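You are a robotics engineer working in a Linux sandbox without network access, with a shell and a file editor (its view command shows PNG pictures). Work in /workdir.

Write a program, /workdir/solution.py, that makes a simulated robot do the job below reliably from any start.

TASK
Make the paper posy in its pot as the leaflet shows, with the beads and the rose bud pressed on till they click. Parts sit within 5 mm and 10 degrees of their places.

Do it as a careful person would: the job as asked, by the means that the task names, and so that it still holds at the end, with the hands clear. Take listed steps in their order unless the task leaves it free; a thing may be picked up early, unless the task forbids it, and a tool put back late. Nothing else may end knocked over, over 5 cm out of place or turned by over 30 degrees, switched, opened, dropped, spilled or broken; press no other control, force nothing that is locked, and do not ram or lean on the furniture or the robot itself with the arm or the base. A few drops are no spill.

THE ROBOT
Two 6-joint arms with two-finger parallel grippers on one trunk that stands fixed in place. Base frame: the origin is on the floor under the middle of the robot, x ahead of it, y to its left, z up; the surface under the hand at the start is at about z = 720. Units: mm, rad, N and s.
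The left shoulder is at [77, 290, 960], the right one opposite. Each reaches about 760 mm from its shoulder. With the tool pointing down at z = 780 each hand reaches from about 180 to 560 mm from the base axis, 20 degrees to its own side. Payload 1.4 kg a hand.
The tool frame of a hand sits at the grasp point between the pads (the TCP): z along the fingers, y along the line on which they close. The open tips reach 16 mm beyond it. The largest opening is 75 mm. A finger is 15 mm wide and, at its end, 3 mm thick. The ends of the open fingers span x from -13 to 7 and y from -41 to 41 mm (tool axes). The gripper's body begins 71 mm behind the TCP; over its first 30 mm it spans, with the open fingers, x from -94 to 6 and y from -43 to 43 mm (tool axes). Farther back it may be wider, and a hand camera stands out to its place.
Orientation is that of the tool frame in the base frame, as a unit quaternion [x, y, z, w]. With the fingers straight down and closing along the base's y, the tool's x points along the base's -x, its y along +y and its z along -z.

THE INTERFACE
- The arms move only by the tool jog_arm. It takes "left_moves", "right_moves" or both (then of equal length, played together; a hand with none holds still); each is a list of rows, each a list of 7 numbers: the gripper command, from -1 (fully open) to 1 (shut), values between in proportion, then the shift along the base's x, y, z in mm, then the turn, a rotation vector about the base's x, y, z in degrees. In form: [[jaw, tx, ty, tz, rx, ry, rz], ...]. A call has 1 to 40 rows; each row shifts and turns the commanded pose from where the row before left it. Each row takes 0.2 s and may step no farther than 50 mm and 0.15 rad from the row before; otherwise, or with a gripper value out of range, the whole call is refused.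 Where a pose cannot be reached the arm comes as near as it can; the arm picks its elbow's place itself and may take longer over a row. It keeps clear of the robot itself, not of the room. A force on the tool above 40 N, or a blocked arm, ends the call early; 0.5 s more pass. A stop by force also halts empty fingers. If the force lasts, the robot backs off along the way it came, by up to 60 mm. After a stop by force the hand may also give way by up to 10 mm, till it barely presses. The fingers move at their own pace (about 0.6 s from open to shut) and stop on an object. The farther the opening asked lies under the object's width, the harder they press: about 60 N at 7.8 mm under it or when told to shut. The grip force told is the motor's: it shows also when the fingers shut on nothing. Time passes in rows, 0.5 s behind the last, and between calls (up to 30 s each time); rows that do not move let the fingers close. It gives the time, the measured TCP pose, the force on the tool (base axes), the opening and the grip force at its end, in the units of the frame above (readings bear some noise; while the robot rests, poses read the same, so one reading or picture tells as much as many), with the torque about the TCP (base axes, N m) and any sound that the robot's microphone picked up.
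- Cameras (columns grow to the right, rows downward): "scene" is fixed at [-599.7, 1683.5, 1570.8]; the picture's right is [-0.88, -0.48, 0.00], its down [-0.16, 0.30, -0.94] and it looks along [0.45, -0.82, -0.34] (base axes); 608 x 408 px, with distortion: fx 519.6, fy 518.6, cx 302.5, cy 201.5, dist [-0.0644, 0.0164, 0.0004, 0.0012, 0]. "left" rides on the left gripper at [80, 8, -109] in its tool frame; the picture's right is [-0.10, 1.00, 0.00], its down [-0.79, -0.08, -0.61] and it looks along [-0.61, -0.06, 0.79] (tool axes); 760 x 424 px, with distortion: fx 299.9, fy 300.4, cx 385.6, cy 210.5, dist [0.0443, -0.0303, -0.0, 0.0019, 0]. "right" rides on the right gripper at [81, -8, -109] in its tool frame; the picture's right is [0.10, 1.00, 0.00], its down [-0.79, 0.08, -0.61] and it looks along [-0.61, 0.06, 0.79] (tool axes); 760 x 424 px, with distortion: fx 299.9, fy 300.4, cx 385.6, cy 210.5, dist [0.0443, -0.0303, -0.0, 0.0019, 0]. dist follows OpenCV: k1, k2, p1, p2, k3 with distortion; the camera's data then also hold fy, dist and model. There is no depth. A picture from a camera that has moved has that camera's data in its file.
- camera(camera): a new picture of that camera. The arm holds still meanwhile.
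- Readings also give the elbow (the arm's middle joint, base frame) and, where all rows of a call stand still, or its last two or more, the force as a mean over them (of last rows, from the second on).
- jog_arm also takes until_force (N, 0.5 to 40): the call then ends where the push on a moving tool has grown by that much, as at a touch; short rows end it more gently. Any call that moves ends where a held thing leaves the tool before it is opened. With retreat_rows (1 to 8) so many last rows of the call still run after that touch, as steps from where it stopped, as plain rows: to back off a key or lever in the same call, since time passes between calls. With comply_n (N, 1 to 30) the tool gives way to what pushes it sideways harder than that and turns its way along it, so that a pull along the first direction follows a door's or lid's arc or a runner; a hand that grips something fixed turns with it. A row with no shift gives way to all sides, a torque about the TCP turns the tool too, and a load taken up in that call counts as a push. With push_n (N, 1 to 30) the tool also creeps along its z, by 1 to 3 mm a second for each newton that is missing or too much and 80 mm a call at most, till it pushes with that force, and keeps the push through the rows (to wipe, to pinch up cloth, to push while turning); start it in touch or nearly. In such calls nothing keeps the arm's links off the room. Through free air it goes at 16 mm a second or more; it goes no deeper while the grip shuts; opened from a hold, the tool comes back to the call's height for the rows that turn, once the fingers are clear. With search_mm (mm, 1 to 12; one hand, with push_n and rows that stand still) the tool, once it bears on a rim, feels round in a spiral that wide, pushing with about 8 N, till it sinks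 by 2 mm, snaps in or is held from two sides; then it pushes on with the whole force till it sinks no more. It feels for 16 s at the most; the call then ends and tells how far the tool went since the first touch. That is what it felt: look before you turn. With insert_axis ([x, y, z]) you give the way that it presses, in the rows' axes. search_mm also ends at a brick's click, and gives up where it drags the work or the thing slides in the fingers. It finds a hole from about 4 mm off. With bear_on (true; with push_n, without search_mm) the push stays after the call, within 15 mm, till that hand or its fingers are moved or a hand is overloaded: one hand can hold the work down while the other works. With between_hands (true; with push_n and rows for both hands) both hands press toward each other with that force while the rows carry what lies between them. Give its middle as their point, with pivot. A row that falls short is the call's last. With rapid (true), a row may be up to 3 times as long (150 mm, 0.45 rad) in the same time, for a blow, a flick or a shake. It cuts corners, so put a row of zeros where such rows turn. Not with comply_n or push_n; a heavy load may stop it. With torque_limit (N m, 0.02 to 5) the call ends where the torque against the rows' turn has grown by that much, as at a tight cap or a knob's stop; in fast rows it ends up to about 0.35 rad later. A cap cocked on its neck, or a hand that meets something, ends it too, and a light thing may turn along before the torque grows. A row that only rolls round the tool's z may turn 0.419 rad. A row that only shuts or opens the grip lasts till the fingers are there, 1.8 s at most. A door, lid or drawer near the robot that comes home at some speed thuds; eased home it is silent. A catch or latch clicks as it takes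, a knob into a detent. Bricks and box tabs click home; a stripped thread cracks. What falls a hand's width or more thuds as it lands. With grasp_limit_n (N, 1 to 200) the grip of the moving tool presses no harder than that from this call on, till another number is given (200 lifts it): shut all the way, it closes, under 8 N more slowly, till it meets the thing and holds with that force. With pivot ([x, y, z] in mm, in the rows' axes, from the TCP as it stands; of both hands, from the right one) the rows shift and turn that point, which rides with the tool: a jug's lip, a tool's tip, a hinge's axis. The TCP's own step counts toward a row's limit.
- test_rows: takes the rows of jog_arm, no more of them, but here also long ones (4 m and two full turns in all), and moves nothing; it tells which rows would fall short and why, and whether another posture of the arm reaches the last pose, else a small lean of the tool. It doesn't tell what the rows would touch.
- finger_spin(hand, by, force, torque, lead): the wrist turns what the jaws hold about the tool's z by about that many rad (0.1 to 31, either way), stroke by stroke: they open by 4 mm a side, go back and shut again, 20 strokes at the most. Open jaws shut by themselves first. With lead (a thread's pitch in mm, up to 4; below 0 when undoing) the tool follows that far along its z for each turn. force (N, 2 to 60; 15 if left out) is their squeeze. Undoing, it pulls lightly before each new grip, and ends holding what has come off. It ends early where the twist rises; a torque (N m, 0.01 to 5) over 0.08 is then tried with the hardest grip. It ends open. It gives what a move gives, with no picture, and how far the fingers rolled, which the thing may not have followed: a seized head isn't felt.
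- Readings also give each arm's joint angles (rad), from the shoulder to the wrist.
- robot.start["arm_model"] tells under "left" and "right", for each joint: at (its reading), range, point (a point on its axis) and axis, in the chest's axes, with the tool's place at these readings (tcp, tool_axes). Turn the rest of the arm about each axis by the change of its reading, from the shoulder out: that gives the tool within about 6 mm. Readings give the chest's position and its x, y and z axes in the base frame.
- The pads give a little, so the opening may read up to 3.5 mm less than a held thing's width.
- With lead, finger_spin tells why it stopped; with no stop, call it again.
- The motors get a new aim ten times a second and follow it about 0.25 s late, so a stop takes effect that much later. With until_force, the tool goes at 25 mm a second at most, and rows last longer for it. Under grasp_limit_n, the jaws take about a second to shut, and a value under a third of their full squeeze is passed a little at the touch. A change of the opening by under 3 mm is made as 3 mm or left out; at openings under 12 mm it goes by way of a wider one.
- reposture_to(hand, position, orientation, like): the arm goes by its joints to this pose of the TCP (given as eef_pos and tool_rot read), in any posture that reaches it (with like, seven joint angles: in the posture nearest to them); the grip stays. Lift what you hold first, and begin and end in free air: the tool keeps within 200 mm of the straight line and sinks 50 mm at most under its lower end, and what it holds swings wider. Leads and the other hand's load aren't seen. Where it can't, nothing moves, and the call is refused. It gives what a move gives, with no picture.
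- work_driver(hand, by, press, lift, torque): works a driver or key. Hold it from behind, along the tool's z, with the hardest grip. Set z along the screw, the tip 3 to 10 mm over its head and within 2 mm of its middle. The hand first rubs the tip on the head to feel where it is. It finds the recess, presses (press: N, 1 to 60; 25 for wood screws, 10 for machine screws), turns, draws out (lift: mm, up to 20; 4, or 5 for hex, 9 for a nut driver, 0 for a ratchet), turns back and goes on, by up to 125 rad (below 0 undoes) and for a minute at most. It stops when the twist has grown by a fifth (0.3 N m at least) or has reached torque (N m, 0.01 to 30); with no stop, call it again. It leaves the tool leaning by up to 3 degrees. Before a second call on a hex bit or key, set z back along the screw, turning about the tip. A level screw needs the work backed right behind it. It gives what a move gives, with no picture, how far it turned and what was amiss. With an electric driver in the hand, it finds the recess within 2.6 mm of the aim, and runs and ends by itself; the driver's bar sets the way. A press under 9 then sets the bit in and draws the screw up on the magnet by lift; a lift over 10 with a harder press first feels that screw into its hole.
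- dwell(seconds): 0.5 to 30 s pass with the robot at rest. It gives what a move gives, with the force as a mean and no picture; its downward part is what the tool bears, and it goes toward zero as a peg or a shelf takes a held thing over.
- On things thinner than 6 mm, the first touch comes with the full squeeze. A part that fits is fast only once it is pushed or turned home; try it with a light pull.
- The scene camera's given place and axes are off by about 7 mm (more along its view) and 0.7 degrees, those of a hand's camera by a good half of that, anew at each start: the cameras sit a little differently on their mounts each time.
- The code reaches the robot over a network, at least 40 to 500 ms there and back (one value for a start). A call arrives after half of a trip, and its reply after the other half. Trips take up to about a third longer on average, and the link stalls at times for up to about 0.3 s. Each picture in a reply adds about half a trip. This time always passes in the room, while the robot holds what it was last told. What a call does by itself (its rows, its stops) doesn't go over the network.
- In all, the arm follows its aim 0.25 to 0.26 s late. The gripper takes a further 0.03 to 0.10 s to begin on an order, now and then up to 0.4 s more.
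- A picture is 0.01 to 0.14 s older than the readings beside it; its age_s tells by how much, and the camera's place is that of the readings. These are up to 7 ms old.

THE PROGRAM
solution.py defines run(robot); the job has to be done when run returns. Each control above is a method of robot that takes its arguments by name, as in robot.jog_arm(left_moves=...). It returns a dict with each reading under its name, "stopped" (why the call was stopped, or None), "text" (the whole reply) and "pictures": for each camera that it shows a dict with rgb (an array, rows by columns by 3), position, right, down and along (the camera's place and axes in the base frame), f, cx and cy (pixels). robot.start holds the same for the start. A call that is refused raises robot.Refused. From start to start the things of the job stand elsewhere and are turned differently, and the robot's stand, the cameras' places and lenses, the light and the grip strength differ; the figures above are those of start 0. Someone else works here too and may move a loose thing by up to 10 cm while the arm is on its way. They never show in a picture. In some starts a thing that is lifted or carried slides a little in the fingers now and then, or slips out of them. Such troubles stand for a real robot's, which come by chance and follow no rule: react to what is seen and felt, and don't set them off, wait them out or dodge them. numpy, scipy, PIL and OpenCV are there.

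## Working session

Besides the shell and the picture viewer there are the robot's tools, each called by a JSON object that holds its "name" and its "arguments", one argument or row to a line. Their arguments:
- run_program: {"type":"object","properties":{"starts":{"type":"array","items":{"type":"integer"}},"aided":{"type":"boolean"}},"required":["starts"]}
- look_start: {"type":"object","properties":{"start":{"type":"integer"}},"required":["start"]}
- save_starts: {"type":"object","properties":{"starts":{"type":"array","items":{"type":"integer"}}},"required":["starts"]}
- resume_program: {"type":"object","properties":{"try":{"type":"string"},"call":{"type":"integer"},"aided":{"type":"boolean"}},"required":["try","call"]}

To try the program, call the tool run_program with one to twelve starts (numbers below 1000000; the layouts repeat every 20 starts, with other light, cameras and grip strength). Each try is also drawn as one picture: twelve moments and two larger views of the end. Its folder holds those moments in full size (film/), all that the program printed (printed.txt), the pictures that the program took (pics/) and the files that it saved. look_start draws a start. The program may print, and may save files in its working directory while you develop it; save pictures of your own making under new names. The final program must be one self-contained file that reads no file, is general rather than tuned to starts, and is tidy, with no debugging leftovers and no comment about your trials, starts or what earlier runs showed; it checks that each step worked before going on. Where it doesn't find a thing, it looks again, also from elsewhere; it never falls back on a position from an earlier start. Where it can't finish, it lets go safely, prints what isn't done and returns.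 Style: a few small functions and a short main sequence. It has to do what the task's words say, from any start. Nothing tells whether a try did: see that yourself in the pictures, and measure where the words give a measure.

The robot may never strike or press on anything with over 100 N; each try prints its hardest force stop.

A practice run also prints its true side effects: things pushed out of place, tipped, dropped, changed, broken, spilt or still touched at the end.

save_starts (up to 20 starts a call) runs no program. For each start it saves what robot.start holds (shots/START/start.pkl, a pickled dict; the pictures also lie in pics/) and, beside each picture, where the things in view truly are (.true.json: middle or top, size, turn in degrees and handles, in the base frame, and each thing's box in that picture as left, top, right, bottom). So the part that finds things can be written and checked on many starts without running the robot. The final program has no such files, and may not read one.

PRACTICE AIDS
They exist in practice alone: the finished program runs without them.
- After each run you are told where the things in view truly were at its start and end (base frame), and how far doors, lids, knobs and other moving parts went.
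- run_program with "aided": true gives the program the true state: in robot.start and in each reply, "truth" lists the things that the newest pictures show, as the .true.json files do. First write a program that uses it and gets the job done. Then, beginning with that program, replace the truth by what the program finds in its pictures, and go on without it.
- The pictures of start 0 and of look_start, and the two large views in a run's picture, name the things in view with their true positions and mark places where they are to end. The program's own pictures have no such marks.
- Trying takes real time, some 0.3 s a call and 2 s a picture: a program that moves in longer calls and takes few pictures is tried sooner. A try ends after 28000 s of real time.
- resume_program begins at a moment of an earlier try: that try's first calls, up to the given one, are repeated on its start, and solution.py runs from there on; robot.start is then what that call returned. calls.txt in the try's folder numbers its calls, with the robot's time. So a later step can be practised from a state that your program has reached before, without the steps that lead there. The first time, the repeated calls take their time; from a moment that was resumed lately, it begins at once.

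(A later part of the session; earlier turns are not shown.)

```bash
cd /workdir; for s in 12 16 18; do echo "=== $s"; awk '/===== fit small cup|===== fit middle cup/{p=1} p' runs/022_start$s/log.txt | cut -c1-260 | tail -n 75; done
```

```text
=== 12
 431 ===== fit middle cup right 17.99 tilt 0.0 drop 11.0
 447 seen middle cup 0.6 [-0.19 -0.03 -0.33 -0.    0.   -0.21]
[33] 449 close middle cup 0.65 [ 0.07  0.05  0.15 -0.    0.   -0.12]
[34] 455 gripped 0.69 34.0 [-2.34 -0.26 -2.27]
 458 lifted 34.0
 458 lifted middle cup 0.55 [ 0.16  0.02 -1.03 -0.64 -0.07  0.35]
[35] 465 pot pot 0.53 [ 0.47  0.72 -0.55 -0.    0.   -0.11]
[36] 476 above [0.51 0.66 0.55 0.32 0.59] [-1.53  0.94 21.89] lean 0.42 pot [385.33 -97.26 715.88] side [-1.68  0.79 -0.75] in hand [-0.23  0.3   1.13  0.81 -0.33  0.29]
[37] 482 near [0.5  0.62 0.55 0.32 0.47] [-0.06  0.09  2.22] lean 0.48 pot [385.07 -97.22 716.04] side [-1.39  0.82 -0.55] in hand [-0.21  0.3   1.13  0.61 -0.46  0.31]
[38] 489   hover 0.6
 490   advanced [-0.28 -0.   -2.2 ] [-0.1 -1.1 -0.6]
 492   advanced [-0.04 -0.17 -4.13] [0.  0.7 0.1]
 492 fed [0.5  0.58 0.54 0.32 0.46] [ 0.05  0.1  -4.22] lean 0.23 pot [385.22 -97.21 716.14] side [-1.93  1.37 -0.07] in hand [-0.2   0.23  1.19  0.5  -0.26  0.18]
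[39] 495 down [ 0.22  0.21 11.66] [0.9 0.5 0.9]
 499 released [0.5  0.67 0.56 0.36 0.38] [  0.41   0.04 -19.98] lean 0.31 pot [385.03 -97.27 716.48] side [-2.31  0.78 -0.74] in hand 
[40] 502 ##### checkpoint call 245 real 490 cpu 58
 502 ===== fit small cup right 18.16 tilt 0.0 drop 10.0
 519 seen small cup 0.64 [-0.07  0.33  0.08  0.05 -0.01  1.92]
[41] 523 close small cup 0.54 [ 0.4   0.07  0.07  0.01 -0.    0.44]
[42] 530 gripped 0.63 23.8 [ 0.67 -0.27 -0.1 ]
 533 lifted 23.8
 533 lifted small cup 0.33 [ 1.01  2.32  0.21  1.67  0.05 -0.53]
[43] 543 pot pot 0.56 [ 0.78 -0.98 -0.47 -0.01  0.   -0.27]
[44] 556 above [0.5  0.66 0.54 0.36 0.34 0.53] [-0.75  1.36 19.7 ] lean 0.43 pot [385.76 -98.13 715.68] side [-2.34  2.37 -0.25] in hand [-1.97  0.5  -1.13 -1.71 -1.24 -2.36]
[45] 562 near [0.5  0.61 0.53 0.37 0.34 0.42] [-0.57  0.77  3.05] lean 2.29 pot [385.47 -97.18 716.21] side [-2.14  0.98 -0.53] in hand [-1.64 -0.25 -1.45  0.59 -1.35 -3.12]
[46] 572   hover 0.4
 574   advanced [ 0.03 -0.24 -3.41] [-0.2  1.1  0.5]
 575   advanced [-0.45 -0.05 -7.46] [-1.9  0.2 -0.5]
 575 fed [0.5  0.56 0.53 0.32 0.37 0.32] [ 0.12 -0.15 -7.57] lean 0.93 pot [385.38 -97.73 716.32] side [-2.02  1.57 -0.5 ] in hand [-1.64 -0.22 -1.42  0.65 -0.2   0.98]
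[47] 582 down [-0.38  0.06 11.05] [-1.4 -1.4 -0.6]
 586 released [0.5  0.63 0.57 0.29 0.43 0.36] [  0.26   0.07 -15.58] lean 1.02 pot [385.   -97.66 716.98] side [-1.87  1.6  -1.53] in hand 
[48] 588 ##### checkpoint call 286 real 583 cpu 71
 588 ===== move bud left 9.5 [341.12  60.54]
 614 seen bud 0.64 [ 0.25  1.01  0.72  0.   -0.    0.06]
[49] 617 close bud 0.66 [ 0.92  0.68  0.78 -0.01  0.   -0.32]
[50] 624 gripped 0.75 16.0 [-1.25  1.44 -2.35]
 627 lifted 16.0
 627 lifted bud 0.42 [-0.15 -0.31  0.01  0.04 -0.08  0.36]
[51] 631 carried bud 0.4 [ 0.06 -0.09 -0.02 -0.14  0.11  0.07]
[52] 641 set down bud 0.64 [-0.5  -1.01  0.86 -0.02  0.   -1.02]
[53] 641 ===== fit bud left 14.88 tilt 78.0 drop 5.0
 651 seen bud 0.72 [-0.17  0.79  0.2   0.01 -0.    0.3 ]
[54] 656 close bud 0.64 [-0.57 -0.29  0.22 -0.    0.   -0.2 ]
[55] 664 gripped 0.62 16.0 [-0.34  1.65  0.07]
 666 lifted 16.0
 666 lifted bud 0.69 [ 0.09  0.3  -0.56  1.85 -1.22 -0.06]
[56] 686 above [0.46 0.58 0.51 0.26 0.5  0.6  0.72] [ 1.68 -1.96 20.67] lean 3.05 pot [383.71 -95.63 714.98] side [ 2.03 -4.01  1.  ] in hand [-0.28  0.13 -0.81 -0.    0.37 -0.17]
[57] 691 near [0.47 0.52 0.45 0.21 0.33 0.64 0.53] [0.38 0.29 2.49] lean 0.17 pot [384.26 -95.31 714.93] side [ 1.6  -3.93  0.82] in hand [ 0.47  0.15 -0.68 -0.    0.22 -0.06]
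[58] 694   hover 0.43
 696   advanced [ 0.23  0.33 -2.61] [-1.2  0.   1.1]
 698   advanced [-0.08 -0.06 -4.61] [-0.7 -1.2 -0.2]
 698 fed [0.46 0.59 0.41 0.23 0.34 0.66 0.29] [ 0.13  0.05 -4.18] lean 0.79 pot [384.08 -95.14 714.34] side [ 1.75 -4.1   1.48] in hand [ 0.73 -0.03 -1.1   0.03  1.22 -0.03]
[59] 701 down [1.21 0.62 4.38] [ 0.5 -0.2  1.3]
 705 released [0.46 0.52 0.47 0.29 0.42 0.59 0.56] [  0.21  -0.04 -11.2 ] lean 0.79 pot [384.26 -94.8  714.89] side [ 0.46 -4.72  1.1 ] in hand 
[60] 705 ===== press home bud right 11.0 0
 724 pot pot 0.55 [ 1.23 -2.39  0.87  0.   -0.    0.06]
[61] 724 over bud 0.2 [ 0.14  0.11 -0.06 -0.82  0.55  0.13]
[62] 733 press 3 5.83 [ 0.9 -0.8  5.8] 2.8 [2.55 2.11 2.85] 0
 734 press 6 8.97 [0.7 1.  9. ] 2.35 [1.85 2.23 2.41] 0
 735   HEARD None ['heard: snap']
 735 press 9 11.29 [-0.6  0.1 11.3] 0.63 [0.61 2.15 0.69] 1
 744 DONE
 744 real time 722.97 cpu 82.68 MB 367
=== 16
=== 18
 658 fed [0.49 0.44 0.5  0.31 0.48 0.48] [-0.84  0.26 -6.84] lean 3.74 pot [380.79 -46.15 718.  ] side [ 0.39 -0.21  0.01] in hand [-0.18  1.64 -0.23 -3.24  0.94  1.58]
[53] 662 down [-0.48 -0.78  8.94] [1.6 0.8 0.4]
 666 released [0.5  0.43 0.63 0.36 0.44 0.33] [  0.41  -0.73 -15.44] lean 2.31 pot [380.56 -46.6  717.82] side [ 1.04  0.31 -0.47] in hand 
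[54] 669 ##### checkpoint call 301 real 625 cpu 75
 669 ===== fit bud right 12.96 tilt 57.0 drop 5.0
 696 seen bud 0.77 [ 1.68 -1.26  0.09  0.   -0.    0.2 ]
[55] 701 close bud 0.67 [-0.49 -0.07  0.14  0.   -0.    0.21]
[56] 710 gripped 0.87 15.9 [ 0.99 -0.37  0.39]
 712 lifted 15.9
 712 lifted bud 0.59 [ 0.09 -0.25  0.49  1.14 -0.36 -0.11]
[57] 731 above [0.   0.71 0.54 0.33 0.41 0.52 0.65] [-1.92 -2.91 20.81] lean 0.64 pot [381.69 -46.64 717.93] side [ 0.62 -0.3   0.43] in hand [-0.64  0.39  0.65 -0.22  0.56  0.1 ]
[58] 737 near [0.   0.8  0.52 0.31 0.39 0.45 0.49] [-0.73  0.42  2.79] lean 0.21 pot [381.49 -47.   717.68] side [-0.44  0.08  0.6 ] in hand [-0.25  0.42  1.   -0.19  0.87  0.31]
[59] 745   hover 0.61
 746   advanced [-1.14 -1.34 -2.02] [0.7 0.1 1. ]
 748   advanced [-0.34 -0.79 -4.98] [-1.1 -0.4  0.5]
 748 fed [0.   0.82 0.51 0.3  0.41 0.46 0.23] [ 0.6  -0.77 -4.87] lean 1.23 pot [381.15 -46.55 717.61] side [-0.1   0.7   0.83] in hand [-0.03 -0.03  0.63  0.02  1.76 -0.02]
[60] 752 down [-0.18 -0.66  5.86] [-0.7 -0.7  0.6]
 756 released [0.   0.76 0.56 0.37 0.36 0.51 0.46] [  0.15  -0.01 -10.79] lean 0.68 pot [381.55 -46.38 717.62] side [0.52 0.18 0.44] in hand 
[61] 756 ===== press home bud right 10.18 0
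 777 pot pot 0.53 [-0.29 -0.04  0.23  0.01 -0.    0.38]
[62] 777 over bud 0.33 [ 0.05  0.03 -0.    0.02  0.11 -0.1 ]
[63] 790 press 3 6.26 [1.9 1.9 6.3] 0.93 [-1.04 -0.98  0.91] 0
 791 press 6 2.43 [-1.4 -1.3  2.4] -9.49 [-7.72 -8.14 -9.65] 0
 792 press 9 5.14 [-1.9 -2.1  5.1] -10.12 [ -8.73  -8.4  -10.28] 0
 794 press 12 8.25 [-2.3 -2.8  8.2] -11.13 [-11.13 -10.05 -11.33] 0
 795 press 15 12.52 [-0.3 -1.  12.5] -12.07 [-11.73 -11.96 -12.31] 0
 797 press 18 13.33 [-3.  -1.6 13.3] -13.41 [-13.07 -13.3  -13.68] 0
 798 press 21 19.11 [-1.1 -0.8 19.1] -14.28 [-13.35 -13.41 -14.55] 0
 800 press 24 22.28 [-1.6  0.9 22.3] -15.34 [-13.77 -14.05 -15.62] 0
 801 press 27 24.5 [-1.5 -0.2 24.5] -17.17 [-14.68 -14.6  -17.46] 0
 802 press 30 25.12 [-2.  -1.2 25.1] -21.48 [-15.13 -15.17 -21.78] 0
 804 press 33 28.89 [-1.2  0.5 28.9] -22.59 [-15.48 -14.88 -22.89] 0
 805 press 36 33.45 [ 0.5  2.5 33.5] -23.26 [-15.27 -15.51 -23.56] 0
 807 press 39 36.29 [-0.5  0.4 36.3] -24.13 [-15.94 -15.73 -24.45] 0
 811 ===== press home bud right 10.18 0
 814 pot pot 0.51 [ 0.03  0.12  0.1  -0.    0.   -0.07]
[64] 814 over bud 0.09 [ 0.03  0.05 -0.01 -0.13  0.18  0.02]
[65] 814 TROUBLE the bud isn't where it should be
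 836 bud None 0.0
 845 bud None 0.0
 860 bud None 0.0
 867 bud None 0.0
 877 bud None 0.0
 892 bud None 0.0
 898 bud None 0.0
 911 bud None 0.0
 920 bud None 0.0
 936 bud None 0.0
 936 Traceback (most recent call last):
  File "solution.py", line 2186, in seek
    return _seek(*a)
  File "solution.py", line 1612, in seek
    raise Trouble(f"the {thing.name} isn't to be found")
<run_path>.Trouble: the bud isn't to be found

During handling of the above exception, another exception occurred:

Traceback (most recent call last):
  File "solution.py", line 2211, in run
    make_posy(scene)
    ~~~~~~~~~^^^^^^^
  File "solution.py", line 2112, in make_posy
    do_step(scene, things, seats)
    ~~~~~~~^^^^^^^^^^^^^^^^^^^^^^
  File "solution.py", line 2090, in do_step
    persist(scene, [thing], functools.partial(seat_part, scene, thing, seat))
    ~~~~~~~^^^^^^^^^^^^^^^^^^^^^^^^^^^^^^^^^^^^^^^^^^^^^^^^^^^^^^^^^^^^^^^^^^
  File "solution.py", line 2015, in persist
    seek(scene, thing)
    ~~~~^^^^^^^^^^^^^^
  File "solution.py", line 2190, in seek
    raise RuntimeError("seek failed")
RuntimeError: seek failed

 936 real time 861.28 cpu 87.88 MB 369
```

View /workdir/runs/022_start18/film.png

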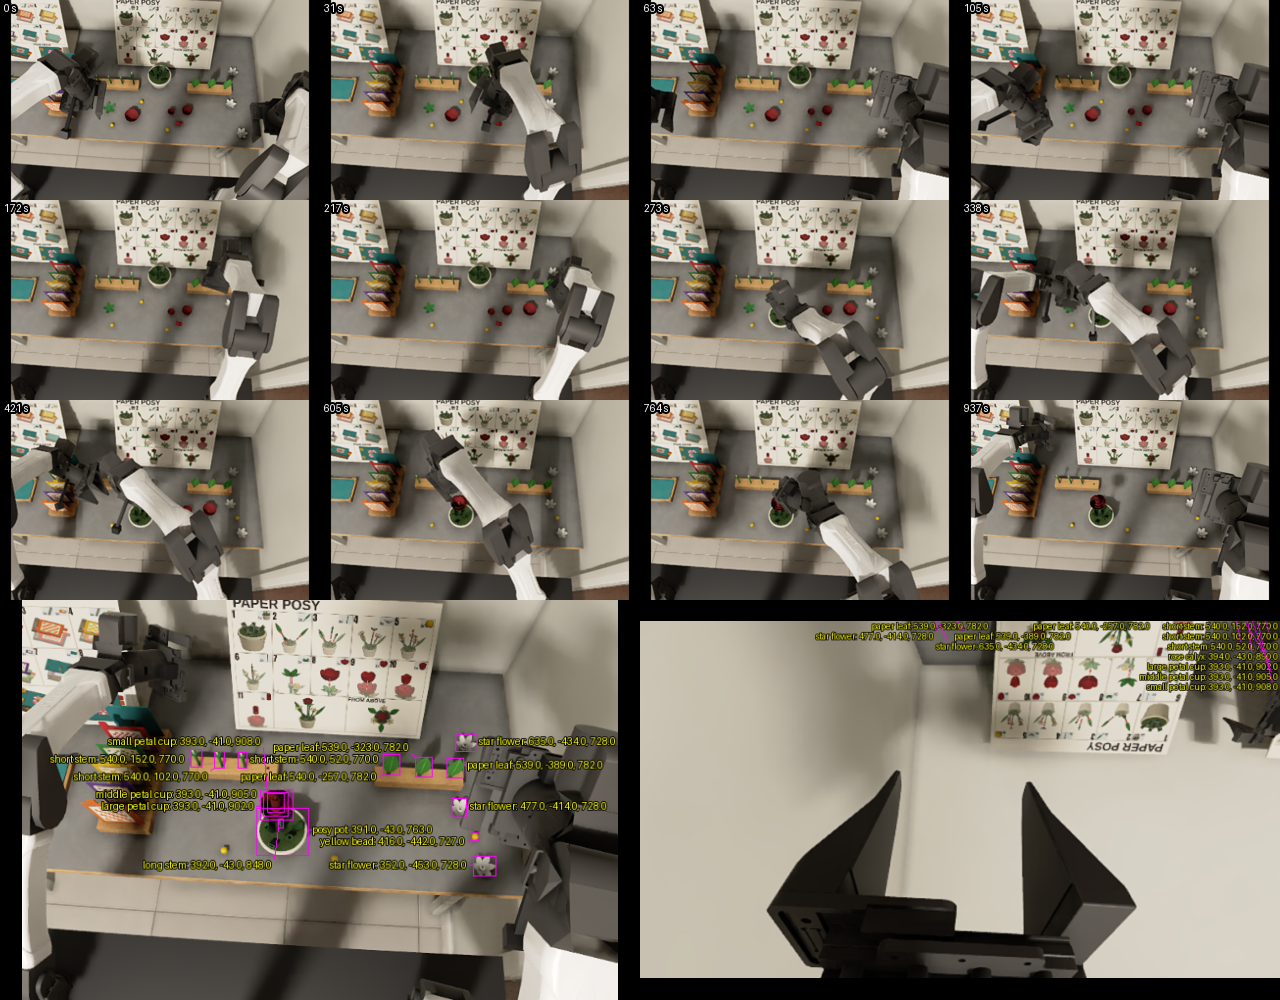

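```bash
cd /workdir
tail -n 40 runs/022_start16/log.txt | cut -c1-220; cat tools/dry.py; cat /tmp/a7.py; cat /tmp/far3.py
```

```text
 522 ===== fit large cup right 17.86 tilt 10.0 drop 2.0
 537 seen large cup 0.6 [ 0.71 -0.09 -0.26 -0.01 -0.   -0.85]
[46] 543 close large cup 0.63 [-0.6  -0.02  0.2   0.02  0.01  1.22]
[47] 549 gripped 0.2 45.6 [-0.61 -0.13 -1.38]
 552 lifted 45.6
 552 lifted large cup 0.54 [ 0.2   0.18 -0.78  0.42  0.26 -0.85]
[48] 558 pot pot 0.49 [ 0.05 -0.13  0.04 -0.   -0.   -0.14]
[49] 567 above [0.49 0.55 0.45 0.58] [ 1.4   1.49 21.52] lean 0.22 pot [ 390.49 -101.99  715.57] side [-1.18  1.3  -0.19] in hand [-0.07  0.33  0.98 -0.28  0.47  1.08]
[50] 578 near [0.49 0.5  0.52 0.55] [0.59 0.41 2.5 ] lean 0.39 pot [ 390.49 -102.32  715.78] side [-1.48  1.78 -0.24] in hand [-0.05  0.19  0.95  0.07  0.58  0.81]
[51] 586   hover 0.26
 588   advanced [-0.41  0.77 -4.14] [-2.3 -0.9 -1.5]
 590   advanced [ 0.01  0.39 -5.58] [-0.5  0.9  0. ]
 590 fed [0.5  0.5  0.55 0.57] [ 0.14  0.15 -5.24] lean 0.56 pot [ 390.16 -102.25  715.8 ] side [-0.79  1.96 -0.29] in hand [ 0.08  0.41  0.64 -0.51  0.56  1.14]
[52] 595 down [ 0.43 -0.58  2.54] [-2.6 -1.8 -0.5]
 599 released [0.49 0.59 0.47 0.68] [ -0.17  -0.33 -23.82] lean 0.11 pot [ 390.05 -102.02  715.91] side [-0.76  1.63  0.32] in hand 
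[53] 602 ##### checkpoint call 287 real 558 cpu 58
 602 TROUBLE there is no way to move the middle cup
 607 TROUBLE there is no way to move the middle cup
 612 TROUBLE there is no way to move the middle cup
 617 TROUBLE there is no way to move the middle cup
 622 TROUBLE there is no way to move the middle cup
 627 TROUBLE there is no way to move the middle cup
 632 TROUBLE there is no way to move the middle cup
 637 TROUBLE there is no way to move the middle cup
 642 TROUBLE there is no way to move the middle cup
 646 Traceback (most recent call last):
  File "solution.py", line 2211, in run
    make_posy(scene)
    ~~~~~~~~~^^^^^^^
  File "solution.py", line 2112, in make_posy
    do_step(scene, things, seats)
    ~~~~~~~^^^^^^^^^^^^^^^^^^^^^^
  File "solution.py", line 2090, in do_step
    persist(scene, [thing], functools.partial(seat_part, scene, thing, seat))
    ~~~~~~~^^^^^^^^^^^^^^^^^^^^^^^^^^^^^^^^^^^^^^^^^^^^^^^^^^^^^^^^^^^^^^^^^^
  File "solution.py", line 2022, in persist
    raise Trouble(f"the {things[0].name} isn't done after {TRIES} tries")
<run_path>.Trouble: the middle cup isn't done after 9 tries

 646 real time 592.51 cpu 69.77 MB 392
# dry run of the whole job without pictures: dry.py [-v] starts (surveyed scenes) or run:call checkpoints
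exec(open('/workdir/tools/lib.py').read())
VERB='-v' in sys.argv;LOGS=[];ROWS=[0];TRIES=4
def note(*a):
    s=' '.join(str(np.round(x,1) if isinstance(x,(float,np.floating,np.ndarray)) else x) for x in a)
    if s.startswith(('=====','TROUBLE')):
        LOGS.append(s)
        if VERB: print(s,round(time.process_time()),flush=True)
def _follow(self,arm,path,rest=1):
    if (arm.slack(np.array(path))<0).any(): raise Trouble("can't reach that far")
    arm.play=0;arm.motors=arm.motors_for(path[-1]);ROWS[0]+=len(path)+rest+3
    for _ in range(3): arm.motors=arm.motors+path[-1]-arm.joints
Robot.follow=_follow;Robot.jog=lambda *a,**k:None;Robot.look=lambda *a:None
def _open(self,arm,w): arm.opening=w;arm.jaw=0
Robot.open=_open
_take=take
def take(scene,thing,plan):
    Robot.shut=lambda self,arm,f:setattr(arm,'opening',plan.grip.width*(0.83 if plan.grip.soft and thing.form is not CALYX else 1)-0.5)
    _take(scene,thing,plan);Robot.shut=lambda self,arm,f:setattr(arm,'opening',0)
Robot.shut=lambda self,arm,f:setattr(arm,'opening',0)
def confirm(*a): pass
Fitting.measure=lambda *a:None
def press(robot,arm,tool,axis): robot.follow(arm,[arm.reach(tool)]);return True
for s in [a for a in sys.argv[1:] if a!='-v']:
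    if ':' in s:
        r,c=s.split(':');sc=load_ckpt(r,int(c) if c else min(int(f.split('_')[-1][:-4]) for f in glob.glob(f'/workdir/runs/{r}/ckpt/*')))
        if not c: del sc.pot_place
    else: robot,views,sc=load_scene(int(s))
    sc.steps=steps_of(sc);LOGS.clear();t=time.process_time();ROWS[0]=0
    try: make_posy(sc);res='DONE'
    except Trouble as e: res=f'FAIL {e}';dump_scene(sc,f'/tmp/fail{s}.pkl')
    low=[l[6:44] for l in LOGS if l.startswith('=====') and any(w.replace('.','').replace('-','').isdigit() and '.' in w and float(w)<11 for w in l.split('left' if ' left ' in l else 'right')[-1].split()[:1])]
    print(s,res,'cpu',round(time.process_time()-t),'rows s',ROWS[0]//5,'moves',sum('move' in l for l in LOGS),'low',low,sorted({l for l in LOGS if l.startswith('TROUBLE')}),flush=True)
exec(open('/tmp/far3.py').read().split("if __name__")[0])
def best(sc,th,label,grip,op):
    for a in sc.robot.arms:
        J=a.reach(th.pose@grip.tools);ok=a.slack(J)>0.04
        if not ok.any(): continue
        sp=sc.space([] if op else [th]);g=np.concatenate([sp.gap(a,j,op) for j in np.array_split(J[ok],ok.sum()//400+1)])
        for k in np.argsort(-g)[:2]:
            T=(th.pose@grip.tools[ok][k]);print(label,a.name,'pitch',angle_between(T[:3,2],-Z).round(),'ylift',T[2,1].round(2),'gap',g[k].round(1),'slack',a.slack(J[ok][k]).round(2),why(sc,a,J[ok][k],op))
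sc,V=scene_at('019_start0',67);th=[f for f in sc.flowers if f.pose[1,3]<-490 and f.pose[0,3]>400][0]
best(sc,th,'wall',AWKWARD[FLOWER],54)
for s,b in ((2,(184,267)),(9,(161,303)),(5,(205,271))):
    robot,views,sc=load_scene(s)
    for t in sc.leaves+sc.stems: t.lose()
    th=min(sc.loose,key=lambda t:np.linalg.norm(carry(inverse(sc.bench),t.centre)[:2]-b));g=AWKWARD[th.form]
    best(sc,th,f'{s} {th.name}',g,g.width+6)
exec(open('/workdir/tools/lib.py').read())
def why(sc,a,J,op):
    c,r=arm_balls(a,J,op);c=c[0];sp=sc.space();o=[]
    loc=carry(inverse(a.tool_at(J)),c)
    def rep(n,g):
        k=g.argmin()
        if g[k]<6:o.append(f"{n} {g[k]:.0f} r{r[k]:.0f}@{loc[k].round().astype(int).tolist()}")
    rep('table',c@sp.level[:3]+sp.level[3]-r)
    for n,(frame,half) in zip(['wall','back','leaflet','l2','crack','cards','trunk'],sp.blocks):
        out=abs(carry(frame,c))-half;rep(n,np.linalg.norm(np.maximum(out,0),axis=1)+np.minimum(out.max(1),0)-r-np.minimum(r,8))
    for t in sc.standing(): rep(t.name,cKDTree(carry(t.pose,t.shape.skin)).query(c)[0]-r)
    return o
if __name__=='__main__':
  for s,b in ((2,(125,327)),(9,(161,303)),(5,(48,141)),(4,(54,145))):
    robot,views,sc=load_scene(s)
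    for t in sc.leaves+sc.stems: t.lose()
    th=min(sc.beads,key=lambda t:np.linalg.norm(carry(inverse(sc.bench),t.centre)[:2]-b))
    par=np.array(list(itertools.product(range(0,360,6),range(-50,56,4),range(-40,41,8))))
    T=np.array([about(Z,sp)@shift(z=6)@about(X,le)@about(Y,-ti)@DOWN@shift(z=-14.5) for sp,ti,le in par])
    for a in robot.arms:
        J=a.reach(th.pose@T);ok=a.slack(J)>0.05
        if not ok.any(): continue
        sp=sc.space([th]);g=np.concatenate([sp.gap(a,j,22) for j in np.array_split(J[ok],ok.sum()//400+1)])
        for k in np.argsort(-g)[:2]: print(s,a.name,par[ok][k],g[k].round(1),'slack',a.slack(J[ok][k]).round(2),why(sc,a,J[ok][k],22))
```

```bash
cd /workdir; export OMP_NUM_THREADS=1 OPENBLAS_NUM_THREADS=1; cat tools/show.py | head -40; python tools/show.py 022_start18 61,63,65 90 420 1 2 2>&1 | tail -3
```

```text
# usage: show.py run shots(comma) [mm] [size] [marks 0/1] [cols]
exec(open('/workdir/tools/lib.py').read())
A=sys.argv;mm=float(A[3]) if len(A)>3 else 35;size=int(A[4]) if len(A)>4 else 330;marks=int(A[5]) if len(A)>5 else 1;ims=[]
for n in map(int,A[2].split(',')):
    d,V=load_shot(A[1],n)
    for v in V:
        c=np.array(d['centre']);half=max(10,int(mm*300/max(v.depth(c),40)));s=size/2/half;x0,y0=np.round(v.project(c)-half).astype(int)
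        M=np.array([[s,0,-x0*s+(s-1)/2],[0,s,-y0*s+(s-1)/2]],float)
        im=cv2.warpAffine(np.uint8(v.raw),M,(size,size),flags=cv2.INTER_CUBIC);im=(255*(im/255.)**(1/1.4)).astype(np.uint8)
        for j,k in enumerate(d['which'][::-1] if marks else []):
            cs=carry(d['poses'][k],SHAPES[k].corners if d.get('corners',[None]*30)[k] is None else d['corners'][k]);o=Outline(SHAPES[k],cs,v,[SHAPES[i].triangles(d['poses'][i]) for i in d['which'] if i!=k],spacing=max(1.2,6/s))
            if len(o.edges):
                for p in o.pixels(cs)@M[:,:2].T+M[:,2]: cv2.circle(im,tuple(np.round(p*16).astype(int)),9,(0,255,255) if j==0 else (255,0,255),-1,cv2.LINE_AA,4)
        im=np.ascontiguousarray(im[::-1,::-1]);cv2.putText(im,f"{n} {d['label']} {v.name[0]}",(3,14),0,.5,(255,255,0),1);ims.append(im)
sheet(ims,int(A[6]) if len(A)>6 else 4)
```

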